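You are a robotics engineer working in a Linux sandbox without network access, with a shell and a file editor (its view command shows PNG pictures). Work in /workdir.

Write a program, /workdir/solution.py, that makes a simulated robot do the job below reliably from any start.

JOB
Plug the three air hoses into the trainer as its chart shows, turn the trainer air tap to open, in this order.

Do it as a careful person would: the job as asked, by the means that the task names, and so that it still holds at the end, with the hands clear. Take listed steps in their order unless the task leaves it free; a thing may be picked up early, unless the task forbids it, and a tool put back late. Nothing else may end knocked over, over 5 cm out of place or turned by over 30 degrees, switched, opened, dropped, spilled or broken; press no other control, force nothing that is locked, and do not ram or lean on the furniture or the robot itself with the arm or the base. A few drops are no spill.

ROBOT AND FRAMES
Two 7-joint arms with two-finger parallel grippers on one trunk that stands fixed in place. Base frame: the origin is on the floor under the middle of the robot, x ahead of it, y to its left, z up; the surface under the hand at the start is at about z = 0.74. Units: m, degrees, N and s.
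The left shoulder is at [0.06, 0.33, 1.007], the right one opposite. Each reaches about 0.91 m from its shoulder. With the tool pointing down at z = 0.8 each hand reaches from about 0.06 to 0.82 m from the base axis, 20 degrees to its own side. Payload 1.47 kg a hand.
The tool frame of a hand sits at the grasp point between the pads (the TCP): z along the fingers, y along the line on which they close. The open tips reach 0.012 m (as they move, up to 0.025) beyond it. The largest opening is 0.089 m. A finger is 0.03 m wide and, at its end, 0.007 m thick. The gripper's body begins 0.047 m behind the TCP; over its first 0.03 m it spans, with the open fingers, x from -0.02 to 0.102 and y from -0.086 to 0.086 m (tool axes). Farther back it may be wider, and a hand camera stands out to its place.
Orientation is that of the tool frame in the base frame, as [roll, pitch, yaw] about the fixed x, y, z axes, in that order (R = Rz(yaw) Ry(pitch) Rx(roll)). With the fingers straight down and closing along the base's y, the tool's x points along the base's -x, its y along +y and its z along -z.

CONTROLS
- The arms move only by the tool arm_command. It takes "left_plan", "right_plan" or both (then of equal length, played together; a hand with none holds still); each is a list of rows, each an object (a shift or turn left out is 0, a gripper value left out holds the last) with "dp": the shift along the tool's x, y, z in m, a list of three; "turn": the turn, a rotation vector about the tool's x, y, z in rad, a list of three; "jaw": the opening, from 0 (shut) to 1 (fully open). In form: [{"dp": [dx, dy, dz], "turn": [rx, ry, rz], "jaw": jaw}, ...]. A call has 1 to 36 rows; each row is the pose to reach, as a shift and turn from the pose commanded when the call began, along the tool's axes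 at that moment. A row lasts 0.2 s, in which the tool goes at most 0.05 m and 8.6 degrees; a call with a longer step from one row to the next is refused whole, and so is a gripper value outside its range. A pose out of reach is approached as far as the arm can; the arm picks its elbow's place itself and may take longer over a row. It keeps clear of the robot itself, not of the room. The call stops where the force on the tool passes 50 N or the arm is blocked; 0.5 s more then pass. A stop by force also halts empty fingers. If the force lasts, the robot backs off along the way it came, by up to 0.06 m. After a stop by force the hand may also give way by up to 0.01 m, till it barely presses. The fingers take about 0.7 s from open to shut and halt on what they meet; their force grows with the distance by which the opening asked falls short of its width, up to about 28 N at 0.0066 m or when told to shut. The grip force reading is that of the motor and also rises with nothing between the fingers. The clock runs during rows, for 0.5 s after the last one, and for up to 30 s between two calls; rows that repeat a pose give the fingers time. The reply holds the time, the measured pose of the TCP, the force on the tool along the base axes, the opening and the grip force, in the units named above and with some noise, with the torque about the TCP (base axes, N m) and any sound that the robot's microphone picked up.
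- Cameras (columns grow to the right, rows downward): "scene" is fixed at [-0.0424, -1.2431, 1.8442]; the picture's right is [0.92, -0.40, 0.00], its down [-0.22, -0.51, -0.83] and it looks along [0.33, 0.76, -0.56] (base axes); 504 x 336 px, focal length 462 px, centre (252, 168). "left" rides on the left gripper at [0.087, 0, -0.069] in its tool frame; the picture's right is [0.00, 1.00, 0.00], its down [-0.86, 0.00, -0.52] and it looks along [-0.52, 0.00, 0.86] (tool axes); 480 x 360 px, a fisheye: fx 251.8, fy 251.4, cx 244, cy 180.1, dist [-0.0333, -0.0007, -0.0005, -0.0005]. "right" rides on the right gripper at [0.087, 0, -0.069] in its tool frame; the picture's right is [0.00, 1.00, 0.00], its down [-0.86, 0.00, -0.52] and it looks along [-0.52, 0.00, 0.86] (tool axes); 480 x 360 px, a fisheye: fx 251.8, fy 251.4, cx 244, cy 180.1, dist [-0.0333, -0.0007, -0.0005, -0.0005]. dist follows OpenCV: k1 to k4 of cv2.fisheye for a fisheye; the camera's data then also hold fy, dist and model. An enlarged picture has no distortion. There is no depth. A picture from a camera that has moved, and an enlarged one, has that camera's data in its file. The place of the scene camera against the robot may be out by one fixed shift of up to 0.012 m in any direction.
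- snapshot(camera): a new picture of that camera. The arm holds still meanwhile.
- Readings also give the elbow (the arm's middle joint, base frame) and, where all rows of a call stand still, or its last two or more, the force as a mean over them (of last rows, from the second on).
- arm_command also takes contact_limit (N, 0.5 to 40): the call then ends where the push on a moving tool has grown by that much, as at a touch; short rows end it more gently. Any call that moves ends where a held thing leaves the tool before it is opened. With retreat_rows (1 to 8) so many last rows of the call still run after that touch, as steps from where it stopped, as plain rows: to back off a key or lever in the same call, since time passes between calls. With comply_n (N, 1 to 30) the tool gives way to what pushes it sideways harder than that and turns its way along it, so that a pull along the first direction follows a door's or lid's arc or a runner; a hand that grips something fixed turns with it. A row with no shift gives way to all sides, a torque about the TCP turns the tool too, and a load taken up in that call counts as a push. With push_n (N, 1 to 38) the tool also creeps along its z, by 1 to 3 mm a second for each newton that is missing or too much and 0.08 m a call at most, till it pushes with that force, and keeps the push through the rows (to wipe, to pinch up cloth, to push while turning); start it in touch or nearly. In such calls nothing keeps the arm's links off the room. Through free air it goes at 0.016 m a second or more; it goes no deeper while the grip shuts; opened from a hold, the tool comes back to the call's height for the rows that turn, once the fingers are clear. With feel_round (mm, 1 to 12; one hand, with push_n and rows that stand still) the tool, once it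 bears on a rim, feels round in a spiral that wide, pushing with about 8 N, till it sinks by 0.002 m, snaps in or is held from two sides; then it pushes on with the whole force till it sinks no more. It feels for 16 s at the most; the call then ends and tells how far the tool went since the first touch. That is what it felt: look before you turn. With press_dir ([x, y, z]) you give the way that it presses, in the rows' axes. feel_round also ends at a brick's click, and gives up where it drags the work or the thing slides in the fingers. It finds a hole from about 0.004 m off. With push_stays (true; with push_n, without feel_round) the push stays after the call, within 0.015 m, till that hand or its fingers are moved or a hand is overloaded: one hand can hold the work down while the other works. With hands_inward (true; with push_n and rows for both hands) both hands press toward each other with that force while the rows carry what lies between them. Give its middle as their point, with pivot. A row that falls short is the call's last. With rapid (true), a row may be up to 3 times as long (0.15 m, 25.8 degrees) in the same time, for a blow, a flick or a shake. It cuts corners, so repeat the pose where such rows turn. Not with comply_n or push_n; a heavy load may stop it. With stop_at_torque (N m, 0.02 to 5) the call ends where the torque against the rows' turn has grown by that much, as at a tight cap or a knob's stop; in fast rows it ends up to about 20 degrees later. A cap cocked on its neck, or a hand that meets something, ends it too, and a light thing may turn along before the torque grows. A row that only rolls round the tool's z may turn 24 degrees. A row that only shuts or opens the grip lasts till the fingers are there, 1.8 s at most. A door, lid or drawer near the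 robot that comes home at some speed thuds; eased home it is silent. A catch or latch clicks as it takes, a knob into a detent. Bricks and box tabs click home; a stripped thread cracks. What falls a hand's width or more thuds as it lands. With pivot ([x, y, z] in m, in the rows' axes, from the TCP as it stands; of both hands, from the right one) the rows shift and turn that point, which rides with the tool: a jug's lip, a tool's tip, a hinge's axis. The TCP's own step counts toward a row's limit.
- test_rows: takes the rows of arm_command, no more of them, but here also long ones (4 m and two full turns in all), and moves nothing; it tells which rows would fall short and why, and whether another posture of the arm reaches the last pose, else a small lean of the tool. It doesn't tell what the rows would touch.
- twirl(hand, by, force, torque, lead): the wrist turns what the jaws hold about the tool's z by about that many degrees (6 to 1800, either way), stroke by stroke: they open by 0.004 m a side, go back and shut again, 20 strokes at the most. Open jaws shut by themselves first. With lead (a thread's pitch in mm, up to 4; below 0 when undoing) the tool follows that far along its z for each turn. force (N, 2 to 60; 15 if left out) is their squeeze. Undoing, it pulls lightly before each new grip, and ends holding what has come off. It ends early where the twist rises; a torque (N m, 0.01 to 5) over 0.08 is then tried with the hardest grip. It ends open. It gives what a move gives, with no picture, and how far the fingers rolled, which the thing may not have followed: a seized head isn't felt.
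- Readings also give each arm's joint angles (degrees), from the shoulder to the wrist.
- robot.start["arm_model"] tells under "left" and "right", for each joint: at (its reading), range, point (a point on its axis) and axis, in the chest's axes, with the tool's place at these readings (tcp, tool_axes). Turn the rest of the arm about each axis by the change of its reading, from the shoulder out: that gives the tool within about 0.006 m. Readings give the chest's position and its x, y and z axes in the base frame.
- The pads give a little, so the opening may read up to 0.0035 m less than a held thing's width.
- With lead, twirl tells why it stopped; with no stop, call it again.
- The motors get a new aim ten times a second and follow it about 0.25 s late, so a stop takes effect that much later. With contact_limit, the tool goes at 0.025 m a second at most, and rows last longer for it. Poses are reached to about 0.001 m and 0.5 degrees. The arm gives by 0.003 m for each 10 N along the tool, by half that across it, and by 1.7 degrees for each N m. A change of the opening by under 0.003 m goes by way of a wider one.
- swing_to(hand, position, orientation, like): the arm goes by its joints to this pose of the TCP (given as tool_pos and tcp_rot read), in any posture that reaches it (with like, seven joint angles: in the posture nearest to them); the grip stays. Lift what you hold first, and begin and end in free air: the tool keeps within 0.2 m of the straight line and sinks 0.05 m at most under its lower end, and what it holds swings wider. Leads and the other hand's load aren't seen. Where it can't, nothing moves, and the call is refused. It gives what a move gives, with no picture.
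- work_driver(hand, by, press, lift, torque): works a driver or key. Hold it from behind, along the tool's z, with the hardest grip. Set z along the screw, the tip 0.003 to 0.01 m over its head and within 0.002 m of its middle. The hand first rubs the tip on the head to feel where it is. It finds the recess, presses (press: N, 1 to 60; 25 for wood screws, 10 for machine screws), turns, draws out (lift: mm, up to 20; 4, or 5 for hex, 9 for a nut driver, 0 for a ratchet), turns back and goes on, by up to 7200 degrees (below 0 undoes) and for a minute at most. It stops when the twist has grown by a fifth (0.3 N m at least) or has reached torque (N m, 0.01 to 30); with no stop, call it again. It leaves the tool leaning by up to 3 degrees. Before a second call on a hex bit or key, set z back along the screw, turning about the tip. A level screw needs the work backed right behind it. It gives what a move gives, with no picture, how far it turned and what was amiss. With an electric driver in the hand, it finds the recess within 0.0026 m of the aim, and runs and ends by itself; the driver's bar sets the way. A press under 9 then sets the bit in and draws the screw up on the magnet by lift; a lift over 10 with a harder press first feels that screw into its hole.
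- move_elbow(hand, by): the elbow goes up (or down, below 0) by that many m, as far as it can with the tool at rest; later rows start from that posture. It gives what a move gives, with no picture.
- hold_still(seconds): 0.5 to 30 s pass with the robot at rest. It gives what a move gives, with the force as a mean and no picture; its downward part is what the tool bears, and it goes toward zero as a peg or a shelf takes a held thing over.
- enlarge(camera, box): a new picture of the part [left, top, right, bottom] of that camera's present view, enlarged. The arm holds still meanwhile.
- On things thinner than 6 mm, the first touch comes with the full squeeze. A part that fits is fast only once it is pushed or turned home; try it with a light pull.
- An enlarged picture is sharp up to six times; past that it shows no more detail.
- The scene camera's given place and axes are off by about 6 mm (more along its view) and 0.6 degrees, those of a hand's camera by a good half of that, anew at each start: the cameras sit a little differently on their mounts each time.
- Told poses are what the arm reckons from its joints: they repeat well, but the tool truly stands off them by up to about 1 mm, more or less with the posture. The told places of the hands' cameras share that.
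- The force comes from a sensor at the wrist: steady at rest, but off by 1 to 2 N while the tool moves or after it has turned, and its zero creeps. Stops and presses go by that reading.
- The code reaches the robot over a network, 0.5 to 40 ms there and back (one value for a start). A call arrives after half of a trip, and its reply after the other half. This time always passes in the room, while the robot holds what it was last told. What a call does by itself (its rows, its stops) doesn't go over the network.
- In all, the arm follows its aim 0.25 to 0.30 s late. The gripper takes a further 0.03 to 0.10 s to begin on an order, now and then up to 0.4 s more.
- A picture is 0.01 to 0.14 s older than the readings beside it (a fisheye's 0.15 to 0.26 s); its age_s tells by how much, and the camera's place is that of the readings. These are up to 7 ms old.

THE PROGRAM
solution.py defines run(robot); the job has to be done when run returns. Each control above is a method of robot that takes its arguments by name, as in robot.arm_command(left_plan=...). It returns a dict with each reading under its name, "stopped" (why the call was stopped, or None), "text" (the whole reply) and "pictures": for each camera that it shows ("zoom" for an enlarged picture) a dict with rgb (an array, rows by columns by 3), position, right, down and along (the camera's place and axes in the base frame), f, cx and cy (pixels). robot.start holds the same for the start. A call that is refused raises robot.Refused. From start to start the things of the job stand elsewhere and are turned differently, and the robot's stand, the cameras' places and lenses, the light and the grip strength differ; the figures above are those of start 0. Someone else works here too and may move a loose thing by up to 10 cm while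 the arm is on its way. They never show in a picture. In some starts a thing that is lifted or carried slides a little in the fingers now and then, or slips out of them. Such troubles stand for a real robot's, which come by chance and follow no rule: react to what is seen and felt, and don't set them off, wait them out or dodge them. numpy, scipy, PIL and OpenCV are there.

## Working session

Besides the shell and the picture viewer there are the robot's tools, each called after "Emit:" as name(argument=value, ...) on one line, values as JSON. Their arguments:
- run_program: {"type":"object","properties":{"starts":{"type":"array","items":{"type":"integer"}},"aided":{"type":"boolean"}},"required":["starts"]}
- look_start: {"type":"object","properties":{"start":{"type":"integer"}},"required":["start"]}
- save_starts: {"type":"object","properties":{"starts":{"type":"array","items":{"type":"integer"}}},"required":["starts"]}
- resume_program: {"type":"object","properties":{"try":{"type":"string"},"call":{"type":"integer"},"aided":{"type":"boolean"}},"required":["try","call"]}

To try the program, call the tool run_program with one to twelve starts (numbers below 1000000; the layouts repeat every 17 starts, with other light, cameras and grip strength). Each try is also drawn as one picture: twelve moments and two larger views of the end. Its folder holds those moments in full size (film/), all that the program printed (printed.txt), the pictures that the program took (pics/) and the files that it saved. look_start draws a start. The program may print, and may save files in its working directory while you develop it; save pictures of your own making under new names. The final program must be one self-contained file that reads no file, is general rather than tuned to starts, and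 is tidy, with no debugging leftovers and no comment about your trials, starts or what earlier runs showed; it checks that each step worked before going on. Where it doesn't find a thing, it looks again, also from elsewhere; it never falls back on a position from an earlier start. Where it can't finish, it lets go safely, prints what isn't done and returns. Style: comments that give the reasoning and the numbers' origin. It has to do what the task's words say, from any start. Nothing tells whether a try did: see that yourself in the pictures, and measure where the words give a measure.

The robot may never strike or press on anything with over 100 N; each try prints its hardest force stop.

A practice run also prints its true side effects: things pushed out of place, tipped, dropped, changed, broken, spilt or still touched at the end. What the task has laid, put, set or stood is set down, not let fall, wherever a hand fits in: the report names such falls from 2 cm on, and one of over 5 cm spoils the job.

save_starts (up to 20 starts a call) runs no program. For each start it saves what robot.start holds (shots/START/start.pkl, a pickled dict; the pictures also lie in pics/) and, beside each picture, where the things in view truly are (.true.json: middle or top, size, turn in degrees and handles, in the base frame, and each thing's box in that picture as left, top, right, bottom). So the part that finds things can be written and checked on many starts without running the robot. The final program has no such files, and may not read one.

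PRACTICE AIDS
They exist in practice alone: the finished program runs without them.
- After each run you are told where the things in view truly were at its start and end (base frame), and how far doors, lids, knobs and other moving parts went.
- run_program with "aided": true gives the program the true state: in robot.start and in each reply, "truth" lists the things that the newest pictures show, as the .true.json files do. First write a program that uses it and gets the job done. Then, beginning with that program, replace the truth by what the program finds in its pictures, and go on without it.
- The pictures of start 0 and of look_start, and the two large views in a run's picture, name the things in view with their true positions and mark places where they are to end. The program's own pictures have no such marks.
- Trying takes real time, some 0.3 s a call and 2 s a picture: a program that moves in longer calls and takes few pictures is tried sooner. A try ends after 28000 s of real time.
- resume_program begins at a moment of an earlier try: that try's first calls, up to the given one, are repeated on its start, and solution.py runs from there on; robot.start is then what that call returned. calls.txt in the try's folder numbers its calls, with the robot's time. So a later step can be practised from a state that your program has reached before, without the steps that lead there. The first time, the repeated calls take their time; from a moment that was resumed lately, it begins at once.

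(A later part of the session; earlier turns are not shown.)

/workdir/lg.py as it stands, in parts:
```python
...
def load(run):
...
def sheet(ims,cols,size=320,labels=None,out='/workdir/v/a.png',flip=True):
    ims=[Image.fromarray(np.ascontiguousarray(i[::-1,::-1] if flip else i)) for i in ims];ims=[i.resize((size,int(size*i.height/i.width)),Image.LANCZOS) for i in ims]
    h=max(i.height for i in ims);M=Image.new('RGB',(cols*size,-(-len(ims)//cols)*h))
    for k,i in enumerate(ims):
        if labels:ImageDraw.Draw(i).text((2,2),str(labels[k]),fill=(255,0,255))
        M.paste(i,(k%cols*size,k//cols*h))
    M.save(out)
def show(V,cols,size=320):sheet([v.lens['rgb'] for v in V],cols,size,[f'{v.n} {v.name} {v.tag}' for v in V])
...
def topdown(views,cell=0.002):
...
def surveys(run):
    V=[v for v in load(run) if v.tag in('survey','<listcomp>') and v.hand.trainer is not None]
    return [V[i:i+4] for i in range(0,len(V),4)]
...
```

Emit:
run_program(starts=[148,149,150,151,152,156,158,160,162,163,164,165])

```text
start 148: the program ran to its end; ended at 581 s after 345 calls; force stops 0; side effects: none; picture: runs/028_start148/film.png
truly, at the start (base frame, m): blue air hose middle [0.565, 0.174, 0.743]; blue hose plug middle [0.57, 0.413, 0.747], turned -1.0 degrees; blue hose plug middle [0.559, -0.065, 0.747], turned -1.0 degrees; red air hose middle [0.515, 0.055, 0.743]; red hose plug middle [0.539, 0.293, 0.747], turned -6.0 degrees; red hose plug middle [0.488, -0.182, 0.747], turned -6.0 degrees; yellow air hose middle [0.46, -0.077, 0.743]; yellow hose plug middle [0.434, 0.161, 0.747], turned 6.0 degrees; yellow hose plug middle [0.483, -0.315, 0.747], turned 6.0 degrees; trainer air tap middle [0.626, 0.225, 0.828], turned to -0.0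 degrees (shut 0.0, open 90.0)
truly, at the end (base frame, m): blue air hose middle [0.534, 0.072, 0.757]; blue hose plug middle [0.574, 0.188, 0.782], turned -90.0 degrees; blue hose plug middle [0.574, 0.02, 0.783], turned 91.0 degrees; red air hose middle [0.462, -0.03, 0.762]; red hose plug middle [0.574, 0.075, 0.782], turned -90.0 degrees; red hose plug middle [0.574, -0.135, 0.782], turned 90.0 degrees; yellow air hose middle [0.454, -0.134, 0.761]; yellow hose plug middle [0.574, -0.035, 0.782], turned -89.0 degrees; yellow hose plug middle [0.574, -0.235, 0.783], turned 91.0 degrees; trainer air tap middle [0.626, 0.225, 0.828], turned to 90.0 degrees (shut 0.0, open 90.0); order parts tray middle [0.318, 0.76, 0.904], turned -90.0 degrees; blue valve middle [0.433, -0.658, 0.771], turned -90.0 degrees; red valve middle [0.537, -0.658, 0.771], turned -90.0 degrees; blue valve middle [0.433, -0.708, 0.771], turned -90.0 degrees
truly, parts that move: trainer air tap turns from 0 (shut) to 90 (open) degrees: -0 at the start, -0 to 90 on the way, 90 at the end; gauge needle turns from 0 (shut) to 243 (open) degrees: -0 at the start, -0 to -0 on the way, -0 at the end

start 149: the program ran to its end; ended at 585 s after 350 calls; force stops 0; side effects: none; picture: runs/028_start149/film.png
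truly, at the start (base frame, m): blue air hose middle [0.481, 0.144, 0.743]; blue hose plug middle [0.493, 0.382, 0.747], turned -1.0 degrees; blue hose plug middle [0.428, -0.086, 0.747], turned -21.0 degrees; red air hose middle [0.533, 0.035, 0.745]; red hose plug middle [0.55, 0.273, 0.747], turned -3.0 degrees; red hose plug middle [0.47, -0.191, 0.747], turned -29.0 degrees; yellow air hose middle [0.493, -0.126, 0.743]; yellow hose plug middle [0.496, 0.11, 0.747], turned 6.0 degrees; yellow hose plug middle [0.483, -0.364, 0.747], turned -1.0 degrees; trainer air tap middle [0.626, 0.225, 0.828], turned to -0.0 degrees (shut 0.0, open 90.0)
truly, at the end (base frame, m): blue air hose middle [0.518, 0.047, 0.76]; blue hose plug middle [0.574, 0.188, 0.782], turned -90.0 degrees; blue hose plug middle [0.574, 0.02, 0.782], turned 91.0 degrees; red air hose middle [0.519, -0.055, 0.757]; red hose plug middle [0.574, 0.075, 0.782], turned -90.0 degrees; red hose plug middle [0.574, -0.135, 0.783], turned 91.0 degrees; yellow air hose middle [0.474, -0.157, 0.759]; yellow hose plug middle [0.574, -0.035, 0.782], turned -90.0 degrees; yellow hose plug middle [0.574, -0.235, 0.782], turned 91.0 degrees; trainer air tap middle [0.626, 0.225, 0.828], turned to 89.6 degrees (shut 0.0, open 90.0); blue valve middle [0.433, -0.658, 0.771], turned -90.0 degrees; order parts tray middle [0.318, 0.76, 0.904], turned -90.0 degrees; red valve middle [0.537, -0.658, 0.771], turned -90.0 degrees; blue valve middle [0.433, -0.708, 0.771], turned -90.0 degrees
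truly, parts that move: trainer air tap turns from 0 (shut) to 90 (open) degrees: -0 at the start, -0 to 89.6 on the way, 89.6 at the end; gauge needle turns from 0 (shut) to 243 (open) degrees: -0 at the start, -0 to -0 on the way, -0 at the end

start 150: the program ran to its end; ended at 1477 s after 980 calls; force stops 1, the hardest at 66 N; side effects: at blue hose a on the floor; at yellow hose a on the floor; at blue hose b is still touched; picture: runs/028_start150/film.png
truly, at the start (base frame, m): blue air hose middle [0.368, 0.02, 0.743]; blue hose plug middle [0.378, 0.259, 0.747], turned -3.0 degrees; blue hose plug middle [0.355, -0.219, 0.747], turned -3.0 degrees; red air hose middle [0.43, 0.137, 0.743]; red hose plug middle [0.422, 0.375, 0.747], turned 1.0 degrees; red hose plug middle [0.432, -0.1, 0.747], turned -6.0 degrees; yellow air hose middle [0.432, -0.026, 0.744]; yellow hose plug middle [0.449, 0.208, 0.747], turned 7.0 degrees; yellow hose plug middle [0.4, -0.262, 0.747], turned -1.0 degrees; trainer air tap middle [0.526, 0.275, 0.828], turned to -0.0 degrees (shut 0.0, open 90.0)
truly, at the end (base frame, m): blue air hose middle [0.122, -0.197, 0.069]; blue hose plug middle [0.131, -0.42, 0.007], turned -1.0 degrees; blue hose plug middle [0.091, 0.016, 0.147], turned -164.0 degrees; red air hose middle [0.388, 0.044, 0.768]; red hose plug middle [0.474, 0.125, 0.782], turned -90.0 degrees; red hose plug middle [0.474, -0.085, 0.782], turned 90.0 degrees; yellow air hose middle [0.376, 0.056, 0.762]; yellow hose plug middle [0.39, -0.071, 0.007], turned 55.0 degrees; yellow hose plug middle [0.409, 0.066, 0.748], turned 71.0 degrees; trainer air tap middle [0.526, 0.275, 0.828], turned to -0.0 degrees (shut 0.0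, open 90.0); blue valve middle [0.333, -0.608, 0.771], turned -90.0 degrees; red valve middle [0.437, -0.608, 0.771], turned -90.0 degrees; blue valve middle [0.333, -0.658, 0.771], turned -90.0 degrees; blanking block middle [0.437, -0.658, 0.761], turned -90.0 degrees; valve board middle [0.385, -0.658, 0.744], turned -90.0 degrees; red valve middle [0.437, -0.708, 0.771], turned -90.0 degrees
truly, parts that move: trainer air tap turns from 0 (shut) to 90 (open) degrees: -0 at the start, -0 to -0 on the way, -0 at the end; gauge needle turns from 0 (shut) to 243 (open) degrees: -0 at the start, -0 to -0 on the way, -0 at the end
Looking again: a yellow plug can't be made out or reached.
Looking again: a yellow plug can't be made out or reached.
Looking again: a yellow plug can't be made out or reached.
Looking again: the left hand has caught something along with a yellow plug.
Looking again: the left hand has missed a yellow plug.
Looking again: a yellow plug can't be made out or reached.
Looking again: an end of the yellow hose is out of reach.
Looking again: the left hand has missed a yellow plug.
Looking again: a yellow plug can't be made out or reached.
Looking again: a yellow plug can't be made out or reached.
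Looking again: the right hand meets something above a yellow plug.
Looking again: the right hand meets something above a yellow plug.
Looking again: a yellow plug is no longer where it was.
Looking again: a yellow plug is no longer where it was.
Looking again: an end of the yellow hose is out of reach.
Looking again: an end of the yellow hose is out of reach.
Looking again: an end of the yellow hose is out of reach.
Looking again: an end of the yellow hose is out of reach.
Looking again: an end of the yellow hose is out of reach.
Not done: the blue hose isn't fast in port OUT.
Not done: the blue hose isn't fast in port 1.
Not done: the yellow hose isn't fast in port 2.
Not done: the yellow hose isn't fast in port B.
Not done: the air tap isn't open.

start 151: the program ran to its end; ended at 500 s after 318 calls; force stops 0; side effects: none; picture: runs/028_start151/film.png
truly, at the start (base frame, m): blue air hose middle [0.335, 0.189, 0.743]; blue hose plug middle [0.299, 0.426, 0.747], turned 8.0 degrees; blue hose plug middle [0.369, -0.047, 0.747], turned 8.0 degrees; red air hose middle [0.408, 0.155, 0.743]; red hose plug middle [0.389, 0.393, 0.747], turned 3.0 degrees; red hose plug middle [0.42, -0.084, 0.747], turned 4.0 degrees; yellow air hose middle [0.384, -0.088, 0.743]; yellow hose plug middle [0.374, 0.149, 0.747], turned 8.0 degrees; yellow hose plug middle [0.373, -0.327, 0.747], turned -3.0 degrees; trainer air tap middle [0.526, 0.275, 0.828], turned to -0.0 degrees (shut 0.0, open 90.0)
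truly, at the end (base frame, m): blue air hose middle [0.392, 0.098, 0.764]; blue hose plug middle [0.474, 0.238, 0.782], turned -90.0 degrees; blue hose plug middle [0.474, 0.07, 0.782], turned 91.0 degrees; red air hose middle [0.406, -0.001, 0.76]; red hose plug middle [0.474, 0.125, 0.782], turned -90.0 degrees; red hose plug middle [0.474, -0.085, 0.783], turned 91.0 degrees; yellow air hose middle [0.356, -0.085, 0.758]; yellow hose plug middle [0.474, 0.015, 0.782], turned -90.0 degrees; yellow hose plug middle [0.474, -0.185, 0.782], turned 91.0 degrees; trainer air tap middle [0.526, 0.275, 0.828], turned to 89.8 degrees (shut 0.0, open 90.0); blue valve middle [0.333, -0.608, 0.771], turned -90.0 degrees; red valve middle [0.437, -0.608, 0.771], turned -90.0 degrees; blue valve middle [0.333, -0.658, 0.771], turned -90.0 degrees; blanking block middle [0.437, -0.658, 0.761], turned -90.0 degrees; valve board middle [0.385, -0.658, 0.744], turned -90.0 degrees; red valve middle [0.437, -0.708, 0.771], turned -90.0 degrees
truly, parts that move: trainer air tap turns from 0 (shut) to 90 (open) degrees: -0 at the start, -0 to 89.8 on the way, 89.8 at the end; gauge needle turns from 0 (shut) to 243 (open) degrees: -0 at the start, -0 to -0 on the way, -0 at the end

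start 152: the program ran to its end; ended at 507 s after 316 calls; force stops 0; side effects: none; picture: runs/028_start152/film.png
truly, at the start (base frame, m): blue air hose middle [0.418, 0.172, 0.743]; blue hose plug middle [0.406, 0.41, 0.747], turned 3.0 degrees; blue hose plug middle [0.428, -0.067, 0.747], turned 3.0 degrees; red air hose middle [0.49, 0.032, 0.743]; red hose plug middle [0.476, 0.27, 0.747], turned 3.0 degrees; red hose plug middle [0.502, -0.207, 0.747], turned 3.0 degrees; yellow air hose middle [0.375, 0.036, 0.743]; yellow hose plug middle [0.352, 0.274, 0.747], turned 5.0 degrees; yellow hose plug middle [0.396, -0.202, 0.747], turned 5.0 degrees; trainer air tap middle [0.576, 0.275, 0.828], turned to -0.0 degrees (shut 0.0, open 90.0)
truly, at the end (base frame, m): blue air hose middle [0.433, 0.106, 0.764]; blue hose plug middle [0.524, 0.238, 0.782], turned -89.0 degrees; blue hose plug middle [0.524, 0.07, 0.782], turned 91.0 degrees; red air hose middle [0.413, 0.003, 0.759]; red hose plug middle [0.524, 0.125, 0.782], turned -90.0 degrees; red hose plug middle [0.524, -0.085, 0.782], turned 91.0 degrees; yellow air hose middle [0.404, -0.084, 0.76]; yellow hose plug middle [0.524, 0.015, 0.782], turned -89.0 degrees; yellow hose plug middle [0.524, -0.185, 0.783], turned 90.0 degrees; trainer air tap middle [0.576, 0.275, 0.828], turned to 89.8 degrees (shut 0.0, open 90.0); blue valve middle [0.383, -0.608, 0.771], turned -90.0 degrees; red valve middle [0.487, -0.608, 0.771], turned -90.0 degrees; blue valve middle [0.383, -0.658, 0.771], turned -90.0 degrees; valve board middle [0.435, -0.658, 0.744], turned -90.0 degrees; blanking block middle [0.487, -0.658, 0.761], turned -90.0 degrees
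truly, parts that move: trainer air tap turns from 0 (shut) to 90 (open) degrees: -0 at the start, -0 to 89.8 on the way, 89.8 at the end; gauge needle turns from 0 (shut) to 243 (open) degrees: -0 at the start, -0 to -0 on the way, -0 at the end

start 156: the program ran to its end; ended at 553 s after 335 calls; force stops 0; side effects: none; picture: runs/028_start156/film.png
truly, at the start (base frame, m): blue air hose middle [0.326, 0.184, 0.744]; blue hose plug middle [0.279, 0.417, 0.747], turned 6.0 degrees; blue hose plug middle [0.355, -0.049, 0.747], turned -5.0 degrees; red air hose middle [0.382, 0.026, 0.743]; red hose plug middle [0.384, 0.265, 0.747], turned -1.0 degrees; red hose plug middle [0.378, -0.213, 0.747], turned -1.0 degrees; yellow air hose middle [0.326, -0.006, 0.743]; yellow hose plug middle [0.343, 0.23, 0.747], turned 2.0 degrees; yellow hose plug middle [0.3, -0.243, 0.747], turned -5.0 degrees; trainer air tap middle [0.476, 0.275, 0.828], turned to -0.0 degrees (shut 0.0, open 90.0)
truly, at the end (base frame, m): blue air hose middle [0.302, 0.156, 0.76]; blue hose plug middle [0.424, 0.238, 0.782], turned -90.0 degrees; blue hose plug middle [0.424, 0.07, 0.782], turned 91.0 degrees; red air hose middle [0.348, -0.019, 0.761]; red hose plug middle [0.424, 0.125, 0.782], turned -91.0 degrees; red hose plug middle [0.424, -0.086, 0.782], turned 92.0 degrees; yellow air hose middle [0.316, -0.091, 0.758]; yellow hose plug middle [0.424, 0.015, 0.782], turned -90.0 degrees; yellow hose plug middle [0.424, -0.185, 0.782], turned 91.0 degrees; trainer air tap middle [0.476, 0.275, 0.828], turned to 90.0 degrees (shut 0.0, open 90.0); red valve middle [0.387, -0.608, 0.771], turned -90.0 degrees; blue valve middle [0.283, -0.608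, 0.771], turned -90.0 degrees; blanking block middle [0.387, -0.658, 0.761], turned -90.0 degrees; blue valve middle [0.283, -0.658, 0.771], turned -90.0 degrees; valve board middle [0.335, -0.658, 0.744], turned -90.0 degrees; red valve middle [0.387, -0.708, 0.771], turned -90.0 degrees
truly, parts that move: trainer air tap turns from 0 (shut) to 90 (open) degrees: -0 at the start, -0 to 90 on the way, 90 at the end; gauge needle turns from 0 (shut) to 243 (open) degrees: -0 at the start, -0 to -0 on the way, -0 at the end

start 158: the program ran to its end; ended at 595 s after 333 calls; force stops 0; side effects: none; picture: runs/028_start158/film.png
truly, at the start (base frame, m): blue air hose middle [0.477, 0.208, 0.743]; blue hose plug middle [0.445, 0.444, 0.747], turned 7.0 degrees; blue hose plug middle [0.507, -0.03, 0.747], turned 7.0 degrees; red air hose middle [0.587, -0.024, 0.743]; red hose plug middle [0.58, 0.215, 0.747], turned 1.0 degrees; red hose plug middle [0.591, -0.263, 0.747], turned 1.0 degrees; yellow air hose middle [0.475, -0.049, 0.743]; yellow hose plug middle [0.487, 0.19, 0.748], turned -4.0 degrees; yellow hose plug middle [0.462, -0.288, 0.747], turned -3.0 degrees; trainer air tap middle [0.676, 0.275, 0.828], turned to -0.0 degrees (shut 0.0, open 90.0)
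truly, at the end (base frame, m): blue air hose middle [0.521, 0.118, 0.759]; blue hose plug middle [0.624, 0.238, 0.782], turned -90.0 degrees; blue hose plug middle [0.624, 0.07, 0.782], turned 91.0 degrees; red air hose middle [0.578, 0.004, 0.756]; red hose plug middle [0.624, 0.125, 0.782], turned -90.0 degrees; red hose plug middle [0.624, -0.085, 0.782], turned 90.0 degrees; yellow air hose middle [0.504, -0.084, 0.76]; yellow hose plug middle [0.624, 0.015, 0.782], turned -90.0 degrees; yellow hose plug middle [0.624, -0.185, 0.783], turned 91.0 degrees; trainer air tap middle [0.676, 0.275, 0.828], turned to 89.7 degrees (shut 0.0, open 90.0); blue valve middle [0.483, -0.608, 0.771], turned -90.0 degrees; blue valve middle [0.483, -0.658, 0.771], turned -90.0 degrees; red valve middle [0.587, -0.608, 0.771], turned -90.0 degrees; valve board middle [0.535, -0.658, 0.744], turned -90.0 degrees
truly, parts that move: trainer air tap turns from 0 (shut) to 90 (open) degrees: -0 at the start, -0 to 89.7 on the way, 89.7 at the end; gauge needle turns from 0 (shut) to 243 (open) degrees: -0 at the start, -0 to -0 on the way, -0 at the end

start 160: the program ran to its end; ended at 531 s after 333 calls; force stops 0; side effects: none; picture: runs/028_start160/film.png
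truly, at the start (base frame, m): blue air hose middle [0.328, 0.03, 0.743]; blue hose plug middle [0.319, 0.269, 0.747], turned -1.0 degrees; blue hose plug middle [0.316, -0.207, 0.747], turned -9.0 degrees; red air hose middle [0.375, 0.108, 0.743]; red hose plug middle [0.345, 0.345, 0.747], turned 7.0 degrees; red hose plug middle [0.402, -0.13, 0.747], turned 7.0 degrees; yellow air hose middle [0.313, -0.043, 0.744]; yellow hose plug middle [0.273, 0.19, 0.747], turned 7.0 degrees; yellow hose plug middle [0.356, -0.275, 0.747], turned 2.0 degrees; trainer air tap middle [0.476, 0.275, 0.828], turned to -0.0 degrees (shut 0.0, open 90.0)
truly, at the end (base frame, m): blue air hose middle [0.347, 0.132, 0.757]; blue hose plug middle [0.424, 0.238, 0.782], turned -90.0 degrees; blue hose plug middle [0.424, 0.069, 0.782], turned 92.0 degrees; red air hose middle [0.392, 0.021, 0.772]; red hose plug middle [0.424, 0.125, 0.782], turned -90.0 degrees; red hose plug middle [0.424, -0.085, 0.782], turned 90.0 degrees; yellow air hose middle [0.357, -0.054, 0.76]; yellow hose plug middle [0.424, 0.015, 0.782], turned -89.0 degrees; yellow hose plug middle [0.424, -0.185, 0.782], turned 91.0 degrees; trainer air tap middle [0.476, 0.275, 0.828], turned to 89.7 degrees (shut 0.0, open 90.0); red valve middle [0.387, -0.608, 0.771], turned -90.0 degrees; blue valve middle [0.283, -0.608, 0.771], turned -90.0 degrees; blanking block middle [0.387, -0.658, 0.761], turned -90.0 degrees; blue valve middle [0.283, -0.658, 0.771], turned -90.0 degrees; valve board middle [0.335, -0.658, 0.744], turned -90.0 degrees; red valve middle [0.387, -0.708, 0.771], turned -90.0 degrees
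truly, parts that move: trainer air tap turns from 0 (shut) to 90 (open) degrees: -0 at the start, -0 to 89.7 on the way, 89.7 at the end; gauge needle turns from 0 (shut) to 243 (open) degrees: -0 at the start, -0 to -0 on the way, -0 at the end

start 162: the program ran to its end; ended at 507 s after 314 calls; force stops 0; side effects: none; picture: runs/028_start162/film.png
truly, at the start (base frame, m): blue air hose middle [0.501, 0.155, 0.744]; blue hose plug middle [0.53, 0.391, 0.747], turned -8.0 degrees; blue hose plug middle [0.472, -0.08, 0.747], turned -9.0 degrees; red air hose middle [0.507, 0.063, 0.744]; red hose plug middle [0.538, 0.299, 0.747], turned -10.0 degrees; red hose plug middle [0.477, -0.172, 0.747], turned -13.0 degrees; yellow air hose middle [0.444, -0.055, 0.743]; yellow hose plug middle [0.448, 0.184, 0.747], turned -1.0 degrees; yellow hose plug middle [0.437, -0.294, 0.747], turned -1.0 degrees; trainer air tap middle [0.626, 0.275, 0.828], turned to -0.0 degrees (shut 0.0, open 90.0)
truly, at the end (base frame, m): blue air hose middle [0.526, 0.119, 0.757]; blue hose plug middle [0.574, 0.238, 0.782], turned -90.0 degrees; blue hose plug middle [0.574, 0.07, 0.783], turned 91.0 degrees; red air hose middle [0.516, -0.005, 0.761]; red hose plug middle [0.574, 0.125, 0.782], turned -90.0 degrees; red hose plug middle [0.574, -0.085, 0.783], turned 90.0 degrees; yellow air hose middle [0.454, -0.084, 0.76]; yellow hose plug middle [0.574, 0.015, 0.782], turned -90.0 degrees; yellow hose plug middle [0.574, -0.185, 0.783], turned 91.0 degrees; trainer air tap middle [0.626, 0.275, 0.828], turned to 89.9 degrees (shut 0.0, open 90.0); blue valve middle [0.433, -0.608, 0.771], turned -90.0 degrees; blue valve middle [0.433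, -0.658, 0.771], turned -90.0 degrees; red valve middle [0.537, -0.608, 0.771], turned -90.0 degrees; valve board middle [0.485, -0.658, 0.744], turned -90.0 degrees; blanking block middle [0.537, -0.658, 0.761], turned -90.0 degrees
truly, parts that move: trainer air tap turns from 0 (shut) to 90 (open) degrees: -0 at the start, -0 to 89.9 on the way, 89.9 at the end; gauge needle turns from 0 (shut) to 243 (open) degrees: -0 at the start, -0 to -0 on the way, -0 at the end

start 163: the program ran to its end; ended at 548 s after 342 calls; force stops 0; side effects: none; picture: runs/028_start163/film.png
truly, at the start (base frame, m): blue air hose middle [0.362, 0.11, 0.745]; blue hose plug middle [0.361, 0.348, 0.747], turned 1.0 degrees; blue hose plug middle [0.392, -0.125, 0.748], turned 15.0 degrees; red air hose middle [0.383, 0.036, 0.743]; red hose plug middle [0.385, 0.273, 0.747], turned 1.0 degrees; red hose plug middle [0.368, -0.203, 0.747], turned -1.0 degrees; yellow air hose middle [0.33, -0.09, 0.743]; yellow hose plug middle [0.306, 0.148, 0.747], turned 5.0 degrees; yellow hose plug middle [0.351, -0.328, 0.747], turned 5.0 degrees; trainer air tap middle [0.526, 0.225, 0.828], turned to -0.0 degrees (shut 0.0, open 90.0)
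truly, at the end (base frame, m): blue air hose middle [0.352, 0.091, 0.762]; blue hose plug middle [0.474, 0.188, 0.782], turned -89.0 degrees; blue hose plug middle [0.474, 0.02, 0.782], turned 90.0 degrees; red air hose middle [0.355, -0.028, 0.76]; red hose plug middle [0.474, 0.075, 0.782], turned -90.0 degrees; red hose plug middle [0.474, -0.135, 0.782], turned 90.0 degrees; yellow air hose middle [0.354, -0.134, 0.761]; yellow hose plug middle [0.474, -0.035, 0.782], turned -89.0 degrees; yellow hose plug middle [0.474, -0.235, 0.783], turned 91.0 degrees; trainer air tap middle [0.526, 0.225, 0.828], turned to 90.0 degrees (shut 0.0, open 90.0); blue valve middle [0.333, -0.658, 0.771], turned -90.0 degrees; red valve middle [0.437, -0.658, 0.771], turned -90.0 degrees; order parts tray middle [0.218, 0.76, 0.904], turned -90.0 degrees; blue valve middle [0.333, -0.708, 0.771], turned -90.0 degrees; blanking block middle [0.437, -0.708, 0.761], turned -90.0 degrees; valve board middle [0.385, -0.708, 0.744], turned -90.0 degrees
truly, parts that move: trainer air tap turns from 0 (shut) to 90 (open) degrees: -0 at the start, -0 to 90 on the way, 90 at the end; gauge needle turns from 0 (shut) to 243 (open) degrees: -0 at the start, -0 to -0 on the way, -0 at the end

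start 164: the program ran to its end; ended at 752 s after 442 calls; force stops 0; side effects: none; picture: runs/028_start164/film.png
truly, at the start (base frame, m): blue air hose middle [0.57, 0.129, 0.743]; blue hose plug middle [0.551, 0.365, 0.747], turned 7.0 degrees; blue hose plug middle [0.6, -0.106, 0.747], turned 6.0 degrees; red air hose middle [0.551, 0.015, 0.745]; red hose plug middle [0.555, 0.245, 0.747], turned 15.0 degrees; red hose plug middle [0.595, -0.206, 0.747], turned 32.0 degrees; yellow air hose middle [0.51, -0.019, 0.743]; yellow hose plug middle [0.487, 0.219, 0.747], turned 5.0 degrees; yellow hose plug middle [0.532, -0.257, 0.747], turned 5.0 degrees; trainer air tap middle [0.676, 0.275, 0.828], turned to -0.0 degrees (shut 0.0, open 90.0)
truly, at the end (base frame, m): blue air hose middle [0.53, 0.107, 0.758]; blue hose plug middle [0.624, 0.238, 0.782], turned -89.0 degrees; blue hose plug middle [0.624, 0.07, 0.782], turned 90.0 degrees; red air hose middle [0.548, 0.01, 0.77]; red hose plug middle [0.624, 0.125, 0.782], turned -89.0 degrees; red hose plug middle [0.624, -0.085, 0.782], turned 89.0 degrees; yellow air hose middle [0.504, -0.081, 0.764]; yellow hose plug middle [0.624, 0.015, 0.782], turned -89.0 degrees; yellow hose plug middle [0.624, -0.185, 0.782], turned 90.0 degrees; trainer air tap middle [0.676, 0.275, 0.828], turned to 90.0 degrees (shut 0.0, open 90.0); blue valve middle [0.483, -0.608, 0.771], turned -90.0 degrees; blue valve middle [0.483, -0.658, 0.771], turned -90.0 degrees; red valve middle [0.587, -0.608, 0.771], turned -90.0 degrees; valve board middle [0.535, -0.658, 0.744], turned -90.0 degrees
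truly, parts that move: trainer air tap turns from 0 (shut) to 90 (open) degrees: -0 at the start, -0 to 90 on the way, 90 at the end; gauge needle turns from 0 (shut) to 243 (open) degrees: -0 at the start, -0 to -0 on the way, -0 at the end
Looking again: a blue plug can't be taken squarely.

start 165: the program ran to its end; ended at 548 s after 335 calls; force stops 0; side effects: none; picture: runs/028_start165/film.png
truly, at the start (base frame, m): blue air hose middle [0.565, 0.174, 0.743]; blue hose plug middle [0.569, 0.413, 0.747], turned -1.0 degrees; blue hose plug middle [0.559, -0.065, 0.747], turned -1.0 degrees; red air hose middle [0.515, 0.055, 0.743]; red hose plug middle [0.539, 0.293, 0.747], turned -6.0 degrees; red hose plug middle [0.488, -0.182, 0.747], turned -6.0 degrees; yellow air hose middle [0.46, -0.076, 0.743]; yellow hose plug middle [0.434, 0.161, 0.747], turned 6.0 degrees; yellow hose plug middle [0.483, -0.314, 0.747], turned 6.0 degrees; trainer air tap middle [0.626, 0.225, 0.828], turned to -0.0 degrees (shut 0.0, open 90.0)
truly, at the end (base frame, m): blue air hose middle [0.531, 0.065, 0.758]; blue hose plug middle [0.574, 0.188, 0.782], turned -90.0 degrees; blue hose plug middle [0.574, 0.02, 0.782], turned 91.0 degrees; red air hose middle [0.502, -0.047, 0.76]; red hose plug middle [0.574, 0.075, 0.782], turned -90.0 degrees; red hose plug middle [0.574, -0.135, 0.783], turned 91.0 degrees; yellow air hose middle [0.454, -0.134, 0.76]; yellow hose plug middle [0.574, -0.035, 0.782], turned -89.0 degrees; yellow hose plug middle [0.574, -0.235, 0.783], turned 91.0 degrees; trainer air tap middle [0.626, 0.225, 0.828], turned to 89.6 degrees (shut 0.0, open 90.0); blue valve middle [0.433, -0.658, 0.771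], turned -90.0 degrees; order parts tray middle [0.318, 0.76, 0.904], turned -90.0 degrees; red valve middle [0.537, -0.658, 0.771], turned -90.0 degrees; blue valve middle [0.433, -0.708, 0.771], turned -90.0 degrees
truly, parts that move: trainer air tap turns from 0 (shut) to 90 (open) degrees: -0 at the start, -0 to 89.6 on the way, 89.6 at the end; gauge needle turns from 0 (shut) to 243 (open) degrees: -0 at the start, -0 to -0 on the way, -0 at the end
```

```bash
cd /workdir && grep -v "GAP" runs/028_start150/notes.txt | cut -c1-215 | head -90; grep "push passed\|50 N\|hardest" runs/028_start150/moves.txt | head -1 | cut -c1-600
```

```text
34 45.1 calibrated left [-85.3, 2.3, 92.6, 0.2, -58.8, 0.2] [485.6, 70.2, 740.0, -0.0, 0.0, 0.0] 2.2
56 73.1 calibrated right [-80.7, -0.6, 87.1, -0.2, -58.7, -0.3] [486.0, 69.8, 739.9, -0.1, 0.0, 0.0] 2.5
69 88.6 survey [] {'red': [[-54.0, -181.0, -92.0], [-64.0, 318.0, 88.0]], 'yellow': [[-85.0, -345.0, -88.0], [-38.0, 154.0, 94.0]], 'blue': [[-107.0, 206.0, 86.0], [-130.0, -301.0, -90.0]]} 1.8
71 94.2 NEXT red 1.3
74 99.8   fit 1 red {} [431.0, -111.3, 747.8, -96.0, -0.3, 1.8] 0.86 
74 99.8   grip at [ -55. -181.    8.] (5.1, (0, 10), 0.0238, 'tip', 8.5)
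79 106.9   fit 2 red {} [430.7, -111.3, 746.9, -95.9, 0.7, -3.0] 0.93 
79 106.9   grip at [ -55. -181.    7.] (5.4, (0, 10), 0.0198, 'tip', 8.1)
82 112.2   SPOT [-97.4, -166.9, 7.4, -96.3, -0.0, 0.0]
85 118.8   drive {'contact_limit': 4} [('right', [0.2, -0.4, 2.0, 0.1, 0.1, -0.2], [-0.1, -0.1, 0.8])] stopped in row 6 (right hand): the force on the tool changed by as muc None []
90 128.5   fit 1 red {} [384.0, -99.6, 748.0, -108.1, -0.9, -0.3] 0.86 
90 128.5   grip at [-102. -169.    8.] (0.4, (0, 0), 0.0238, 'tip', 5.2)
95 135.7   fit 2 red {} [383.9, -99.4, 747.1, -107.9, -1.4, -2.0] 0.8 
95 135.7   grip at [-102. -169.    7.] (0.5, (0, 0), 0.0238, 'tip', 5.2)
100 142.1   fit 1 red {'held': True} [22.5, -1.1, 1.8, -0.1, -2.1, -0.1] 0.75 
103 146.4   fit 1 red {} [420.7, 390.8, 748.0, 90.9, -0.2, -2.0] 0.87 
103 146.4   grip at [-65. 321.   8.] (0.0, (0, 0), 0.0238, 'tip', 3.0)
108 153.6   fit 2 red {} [420.5, 390.8, 747.3, 90.8, 0.4, -3.9] 0.92 
108 153.6   grip at [-65. 321.   7.] (0.0, (0, 0), 0.0238, 'tip', 2.4)
113 160.1   fit 1 red {'held': True} [21.9, 0.5, 5.0, -0.1, -0.1, -0.1] 0.92 
121 182.7   fit 1 red {'held': True} [22.2, 0.5, 4.8, 0.1, 0.3, -0.1] 0.88 
121 182.7   ring [-0.   0.3 -0.2]
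123 188.6   drive {'push_n': 18} [('left', [16.6, -0.4, 0.7, -0.3, -2.3, 0.5], [0.7, -0.8, -2.6])] stopped in row 12 (left hand): it sank and bears again, or is held fro snap ['the left tool went since the first tou
124 190.0   drive {'contact_limit': 5} [('left', [11.9, 0.1, 0.6, 0.0, 0.1, -0.0], [-0.5, 0.2, 0.2])] stopped in row 5 (left hand): the force on the tool changed by as much None []
125 191.6 INSERTED red 1
132 208.4   fit 1 red {'held': True} [22.7, -1.1, 1.7, -0.2, -2.0, 0.2] 0.92 
132 208.4   ring [ 0.  -0.5  0. ]
134 224.7   drive {'push_n': 18} [('right', [17.5, 0.0, 1.1, 0.0, -2.3, 1.0], [-0.7, -0.9, 0.0])] stopped in row 12 (right hand): it sank and bears again, or is held fr snap ['the right tool went since the first tou
135 226.1   drive {'contact_limit': 5} [('right', [12.0, -0.2, 0.0, 0.0, 0.1, -0.0], [-0.3, -0.1, 0.2])] stopped in row 4 (right hand): the force on the tool changed by as muc None []
136 227.7 INSERTED red 4
149 243.9 survey [1, 4] {'yellow': [[-84.0, -348.0, -84.0], [-12.0, 136.0, 74.0]], 'blue': [[-106.0, 208.0, 86.0], [-130.0, -301.0, -90.0]], 'red': []} 1.6
153 250.9   fit 1 red {} [484.6, 125.4, 782.8, -0.4, -0.4, 0.1] 0.96 
157 258.1   fit 1 red {} [484.9, -85.6, 782.8, 0.5, -1.4, 2.0] 0.99 
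158 261.1 NEXT yellow 0.9
161 266.1   fit 1 yellow {} [473.3, 206.5, 747.8, 77.6, 0.1, -3.6] 0.87 
161 266.1   grip at [-12. 136.   8.] (7.8, (-0.023, -20), 0.012, 'tip', 5.6)
166 273.9   fit 2 yellow {} [473.0, 206.6, 747.0, 77.6, 0.3, 1.8] 0.81 
166 273.9   grip at [-13. 136.   7.] None
166 273.9 PRINT Looking again: a yellow plug can't be made out or reached.
180 292.9 survey [1, 4] {'yellow': [[-84.0, -348.0, -84.0], [-12.0, 135.0, 74.0]], 'blue': [[-106.0, 207.0, 86.0], [-130.0, -301.0, -90.0]], 'red': []} 1.7
182 298.5 NEXT yellow 0.8
185 303.3   fit 1 yellow {} [473.2, 206.3, 747.8, 77.6, 0.1, -2.7] 0.87 
185 303.3   grip at [-12. 136.   8.] (7.8, (-0.023, -20), 0.012, 'tip', 5.6)
190 311.1   fit 2 yellow {} [473.0, 206.3, 747.5, 77.6, 0.2, 2.7] 0.73 
190 311.1   grip at [-13. 136.   7.] None
190 311.1 PRINT Looking again: a yellow plug can't be made out or reached.
204 330.2 survey [1, 4] {'yellow': [[-84.0, -348.0, -84.0], [-12.0, 135.0, 74.0]], 'blue': [[-107.0, 207.0, 86.0], [-130.0, -301.0, -90.0]], 'red': []} 1.4
206 335.6 NEXT yellow 0.9
209 340.5   fit 1 yellow {} [473.2, 206.3, 748.1, 77.6, -0.0, -0.5] 0.88 
209 340.5   grip at [-12. 136.   8.] (7.7, (-0.023, -20), 0.012, 'tip', 5.6)
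214 348.0   fit 2 yellow {} [473.0, 206.3, 747.3, 77.4, 0.2, 2.5] 0.77 
214 348.0   grip at [-13. 136.   7.] None
214 348.0 PRINT Looking again: a yellow plug can't be made out or reached.
228 367.2 survey [1, 4] {'yellow': [[-84.0, -348.0, -84.0], [-12.0, 136.0, 74.0]], 'blue': [[-107.0, 206.0, 86.0], [-130.0, -301.0, -90.0]], 'red': []} 1.7
230 372.8 NEXT yellow 0.9
243 404.3 TUGGED yellow [-0.012  0.136  0.007]
256 422.9 survey [1, 4] {'yellow': [[-59.0, 31.0, 74.0], [-90.0, -470.0, -82.0]], 'blue': [[-107.0, 207.0, 86.0], [-130.0, -301.0, -88.0]], 'red': []} 1.6
260 430.0   fit 1 red {} [484.6, 125.3, 782.8, -0.4, -0.1, 0.1] 0.96 
264 436.9   fit 1 red {} [484.7, -85.5, 782.7, 0.7, -0.8, 1.9] 0.97 
265 440.0 NEXT yellow 0.4
268 444.2   fit 1 yellow {} [426.4, 97.0, 747.9, 71.1, -0.0, -3.3] 0.87 
268 444.2   grip at [-59.  27.   8.] (17.3, (0, -5), 0.0238, 'tip', 6.8)
273 451.1   fit 2 yellow {} [426.1, 97.0, 747.7, 70.8, -0.1, -6.1] 0.86 
273 451.1   grip at [-60.  27.   8.] (17.6, (0, -5), 0.0198, 'tip', 6.7)
276 456.2   SPOT [-72.6, 25.7, 7.4, 70.4, -0.0, 0.0]
284 471.0   fit 1 yellow {} [412.8, 95.9, 747.9, 69.8, -0.7, -1.9] 0.9 
284 471.0   grip at [-73.  26.   8.] (17.7, (-0.006, 0), 0.0238, 'tip', 5.2)
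289 477.7   fit 2 yellow {} [412.7, 96.0, 747.5, 69.9, 0.1, -0.6] 0.93 
289 477.7   grip at [-73.  26.   7.] (17.8, (-0.006, 0), 0.0238, 'tip', 5.2)
292 484.3   drive {} [('left', [-2.9, -12.0, 6.0, -0.1, -0.6, -1.4], [3.2, 0.5, 1.5])] stopped in row 2 (left hand): the force on the tool passed its limit a rip, thud, thud []
292 484.3 PRINT Looking again: the left hand has caught something along with a yellow plug.
316 513.3 survey [1, 4] {'yellow': [[-21.0, -117.0, -64.0], [-68.0, -42.0, -66.0]], 'red': [], 'blue': []} 2.8
321 521.4   fit 1 red {} [484.5, 125.3, 782.7, -0.9, -1.0, 2.0] 1.0 
325 528.5   fit 1 red {} [484.6, -85.1, 782.7, -1.2, 0.2, 3.5] 0.94 
326 531.6 NEXT yellow 0.3
334 549.9   fit 1 yellow {} [401.8, 63.9, 747.6, 120.7, 0.2, 0.0] 0.38 
334 549.9   grip at [-84.  -6.   8.] (15.2, (0, 0), 0.0238, 'tip', 5.2)
339 556.8   fit 2 yellow {} [402.3, 64.2, 750.3, 120.1, -2.2, -13.3] 0.45 
339 556.8   grip at [-83.  -6.  10.] (14.6, (0, 0), 0.0238, 'tip', 5.8)
342 562.8 PRINT Looking again: the left hand has missed a yellow plug.
365 590.3 survey [1, 4] {'yellow': [[-14.0, -111.0, -60.0], [-80.0, -10.0, 124.0]], 'red': [], 'blue': []} 3.1
367 595.3 NEXT yellow 0.3
370 600.8   fit 1 yellow {} [403.5, 62.2, 747.4, 119.6, -0.3, 0.0] 0.34 
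370 600.8   grip at [-82.  -8.   7.] (14.5, (0.004, 0), 0.0238, 'tip', 5.2)
370 600.8 PRINT Looking again: a yellow plug can't be made out or reached.
391 622.0 survey [1, 4] {'yellow': [[-17.0, -105.0, -62.0], [-80.0, -9.0, 124.0]], 'red': [], 'blue': []} 3.0
393 627.1 NEXT yellow 0.3
396 631.9 PRINT Looking again: an end of the yellow hose is out of reach.
417 652.1 survey [1, 4] {'yellow': [[-14.0, -111.0, -60.0], [-83.0, -12.0, 132.0]], 'red': [], 'blue': []} 3.0
419 657.1 NEXT yellow 0.3
292 484.3 arm_c left 4 {} [0.413, 0.0636, 0.7766] [-178.8, -0.7, -110.2] F [3.2, 0.5, 1.5] T [-0.05, 0.17, 0.05] w 0.0177 17.2 q [41.8, 13.8, -4.6, 136.1, 2.8, 28.7, -75.3] ["left joints allow a turn about the tool's z of: [140.0, -290.0]", 'heard: rip, thud, thud', 'stops so far: 1, the hardest at 66 N', 'stopped in row 2 (left hand): the force on the tool passed its limit at 66 N (the readings are from after the stop); the commanded pose is now the measured one']
```

View /workdir/runs/028_start150/film.png

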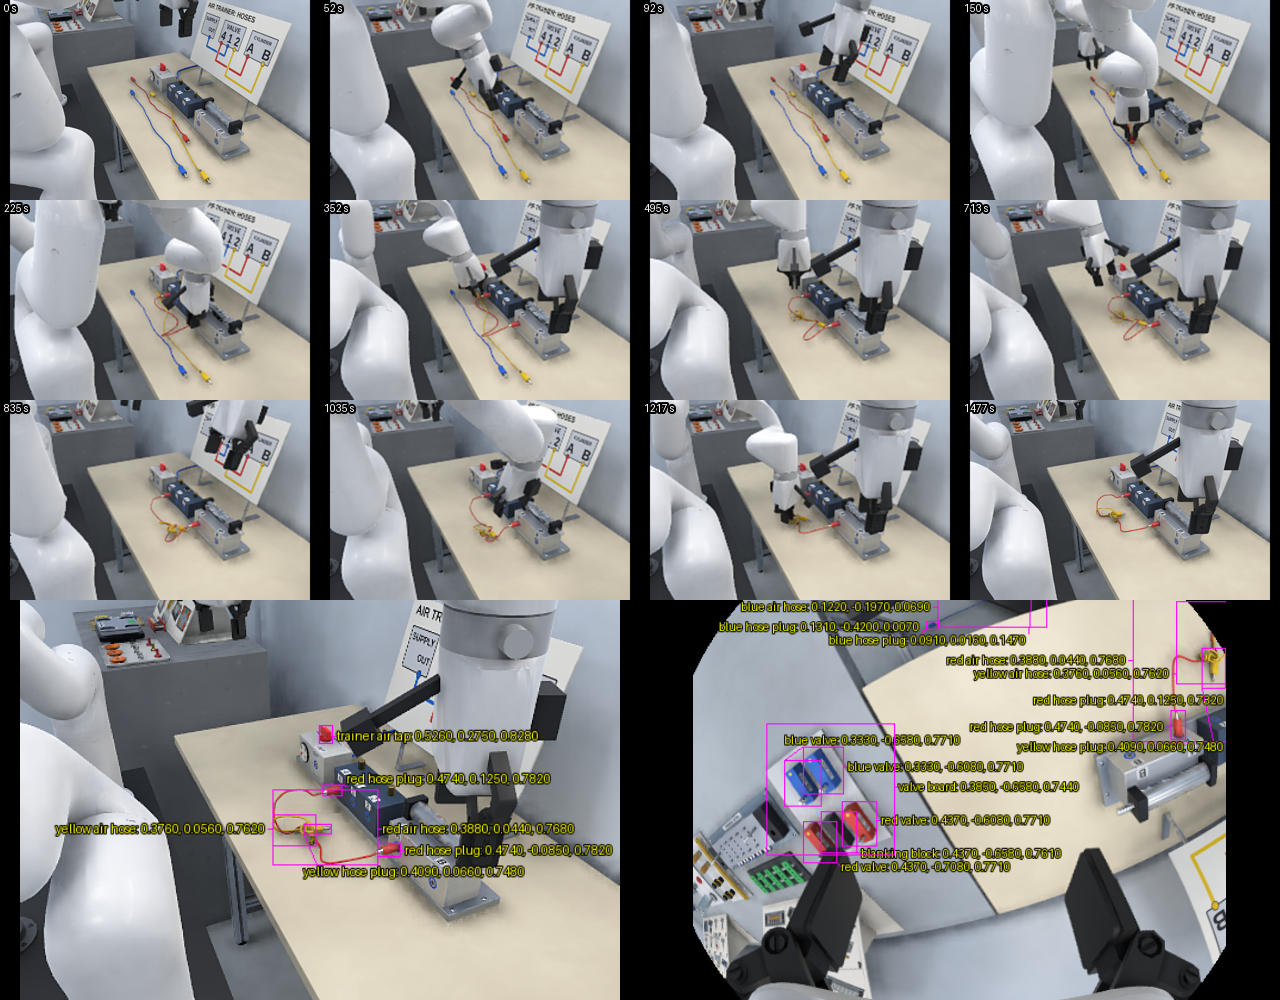

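```bash
cd /workdir && cat lg.py sv.py
```

```text
import sys,pickle,time,glob,os
src=''.join(open(f).read() for f in sorted(glob.glob('/workdir/src/p*.py')))
exec(compile(src,'all','exec'),globals())
from PIL import Image,ImageDraw
np.set_printoptions(precision=4,suppress=True,linewidth=190)
class H:pass
def load(run):
    out=[];hands={}
    with open(f'/workdir/runs/{run}/log.pkl','rb') as f:
        while True:
            try:d=pickle.load(f)
            except EOFError:break
            h=H();h.name=d['name'];h.side=1 if h.name=='left' else -1;h.pose=Pose.of(d['pose']);h.mount=Pose.of(d['mount']);h.balance=d['balance'];h.opening=d['w']
            h.trainer=None if d['trainer'] is None else Pose.of(d['trainer'])
            v=View(d['pic'],h);v.tag=d['tag'];v.truth=d['truth'];v.n=d['n'];v.w=d['w'];v.name=h.name;out.append(v)
    return out
def true_trainer(run):
    import json;i=int(run.split('start')[1])%17
    for c in ('left','scene','right'):
        for t in json.load(open(f'/workdir/shots/{i}/pics/000_{c}.true.json'))['things']:
            if 'tap' in t['name']:return Pose([t['centre'][0]-0.04,t['centre'][1]-0.205,0.74])
def sheet(ims,cols,size=320,labels=None,out='/workdir/v/a.png',flip=True):
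    ims=[Image.fromarray(np.ascontiguousarray(i[::-1,::-1] if flip else i)) for i in ims];ims=[i.resize((size,int(size*i.height/i.width)),Image.LANCZOS) for i in ims]
    h=max(i.height for i in ims);M=Image.new('RGB',(cols*size,-(-len(ims)//cols)*h))
    for k,i in enumerate(ims):
        if labels:ImageDraw.Draw(i).text((2,2),str(labels[k]),fill=(255,0,255))
        M.paste(i,(k%cols*size,k//cols*h))
    M.save(out)
def show(V,cols,size=320):sheet([v.lens['rgb'] for v in V],cols,size,[f'{v.n} {v.name} {v.tag}' for v in V])
def dots(im,px,col=(0,255,0)):
    for u in np.reshape(px,(-1,2)):cv2.circle(im,tuple((u.clip(-999,999)*16).astype(int)),16,col,-1,cv2.LINE_AA,4)
    return im
def topdown(views,cell=0.002):
    tr=views[0].hand.trainer
    places=grid(np.arange(0.04,-0.30,-cell),np.arange(0.47,-0.47,-cell),0.005)
    out=np.zeros(places.shape)
    for v in views:
        px=v.project(tr.out(places))
        im=np.stack([sample(c,px) for c in cv2.split(v.rgb)],-1)
        m=(im.min(-1)>0)&((places[...,1]*v.hand.side>-0.0)|(out.sum(-1)==0))
        out[m]=im[m]
    return (out*200/np.percentile(out,90)).clip(0,255).astype(np.uint8)
def surveys(run):
    V=[v for v in load(run) if v.tag in('survey','<listcomp>') and v.hand.trainer is not None]
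    return [V[i:i+4] for i in range(0,len(V),4)]
def job_at(views,filled):
    j=Job.__new__(Job);j.trainer=views[-1].hand.trainer;j.wiring={'blue':[0,2],'red':[1,4],'yellow':[3,5]}
    j.filled=list(filled);j.failed=collections.defaultdict(list);j.hands=j.left,j.right=views[0].hand,views[-1].hand
    j.plugs,j.points=map_table(views,j.trainer,j.filled)
    for c in COLOURS: del j.plugs[c][len(j.empty_ports(c)):]
    return j
import sys,glob,re,ast,numpy as np
for f in sorted(glob.glob(f'runs/{sys.argv[1]}_start*/notes.txt')):
    prev=None;out=[]
    for l in open(f):
        if ' NEXT ' in l: out.append('>'+l.split()[3][0].upper())
        if ' survey ' in l:
            d=ast.literal_eval(l[l.index('{'):l.rindex('}')+1])
            if prev:
                for c,P in d.items():
                    for p in P:
                        if not prev[c]: continue
                        q=min(prev[c],key=lambda q:np.hypot(q[0]-p[0],q[1]-p[1]))
                        if np.hypot(q[0]-p[0],q[1]-p[1])>6: out.append(f'{c[0]}({q[0]:.0f},{q[1]:.0f})->({p[0]:.0f},{p[1]:.0f})')
            prev=d
    print(f.split('/')[1],' '.join(out))
```

```bash
cd /workdir && python3 sv.py 024; python3 sv.py 028 | cut -c1-200; python3 - <<'E'
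from lg import *
V=load('028_start150')
show([v for v in V if v.n in (121,161,166,268,273,284,289,334)],4,340)
S=surveys('028_start150')
sheet([topdown(s) for s in (S[0],S[1],S[5],S[6])],2,680,out='/workdir/v/b.png',flip=False)
a,b=Image.open('v/a.png'),Image.open('v/b.png');M=Image.new('RGB',(1360,a.height+b.height));M.paste(a,(0,0));M.paste(b,(0,a.height));M.save('v/a.png')
E
```

```text
024_start136 >B >R >Y
024_start137 >B >R >Y
024_start138 >R >B y(-176,129)->(-175,120) >Y
024_start139 >R r(-58,-295)->(-80,-293) >R >Y >B
024_start140 >R >B >Y y(-111,-388)->(-78,-366) y(-144,110)->(-56,-110) >Y
024_start141 >R >B y(-148,136)->(-121,50) >Y y(-174,-372)->(-103,-368) y(-121,50)->(-62,-14) >Y >Y
024_start142 >R y(-180,-200)->(-186,-199) >B >Y
024_start143 >R r(-31,-211)->(-132,-244) r(-92,288)->(-57,54) >R >B y(-79,-358)->(-79,-344) >Y
024_start144 >B >R >Y
024_start145 >B >R >Y
024_start146 >B >R >Y
024_start147 >B r(-84,189)->(-94,198) r(-33,-287)->(-40,-293) >R r(-40,-293)->(-69,-297) r(-94,198)->(-58,190) >R >Y
028_start148 >B >R >Y
028_start149 >B y(-90,100)->(-109,61) >Y r(-119,-221)->(-167,-198) r(-33,268)->(-41,246) >R
028_start150 >R y(-38,154)->(-12,136) >Y >Y >Y >Y y(-12,136)->(-59,31) y(-84,-348)->(-90,-470) >Y y(-59,31)->(-21,-117) y(-59,31)->(-68,-42) >Y y(-21,-117)->(-14,-111) y(-68,-42)->(-80,-10) >Y y(-14,-
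028_start151 >B >Y >R
028_start152 >B >R >Y
028_start156 >R >Y b(-82,-136)->(-86,-143) >B
028_start158 >R >B y(-147,135)->(-120,48) >Y
028_start160 >R >B y(-164,131)->(-174,110) y(-79,-358)->(-77,-332) >Y
028_start162 >B >R >Y
028_start163 >B >R >Y
028_start164 >R >B b(-87,307)->(-89,347) b(-36,-197)->(-96,-160) >B >Y
028_start165 >B >R >Y
```

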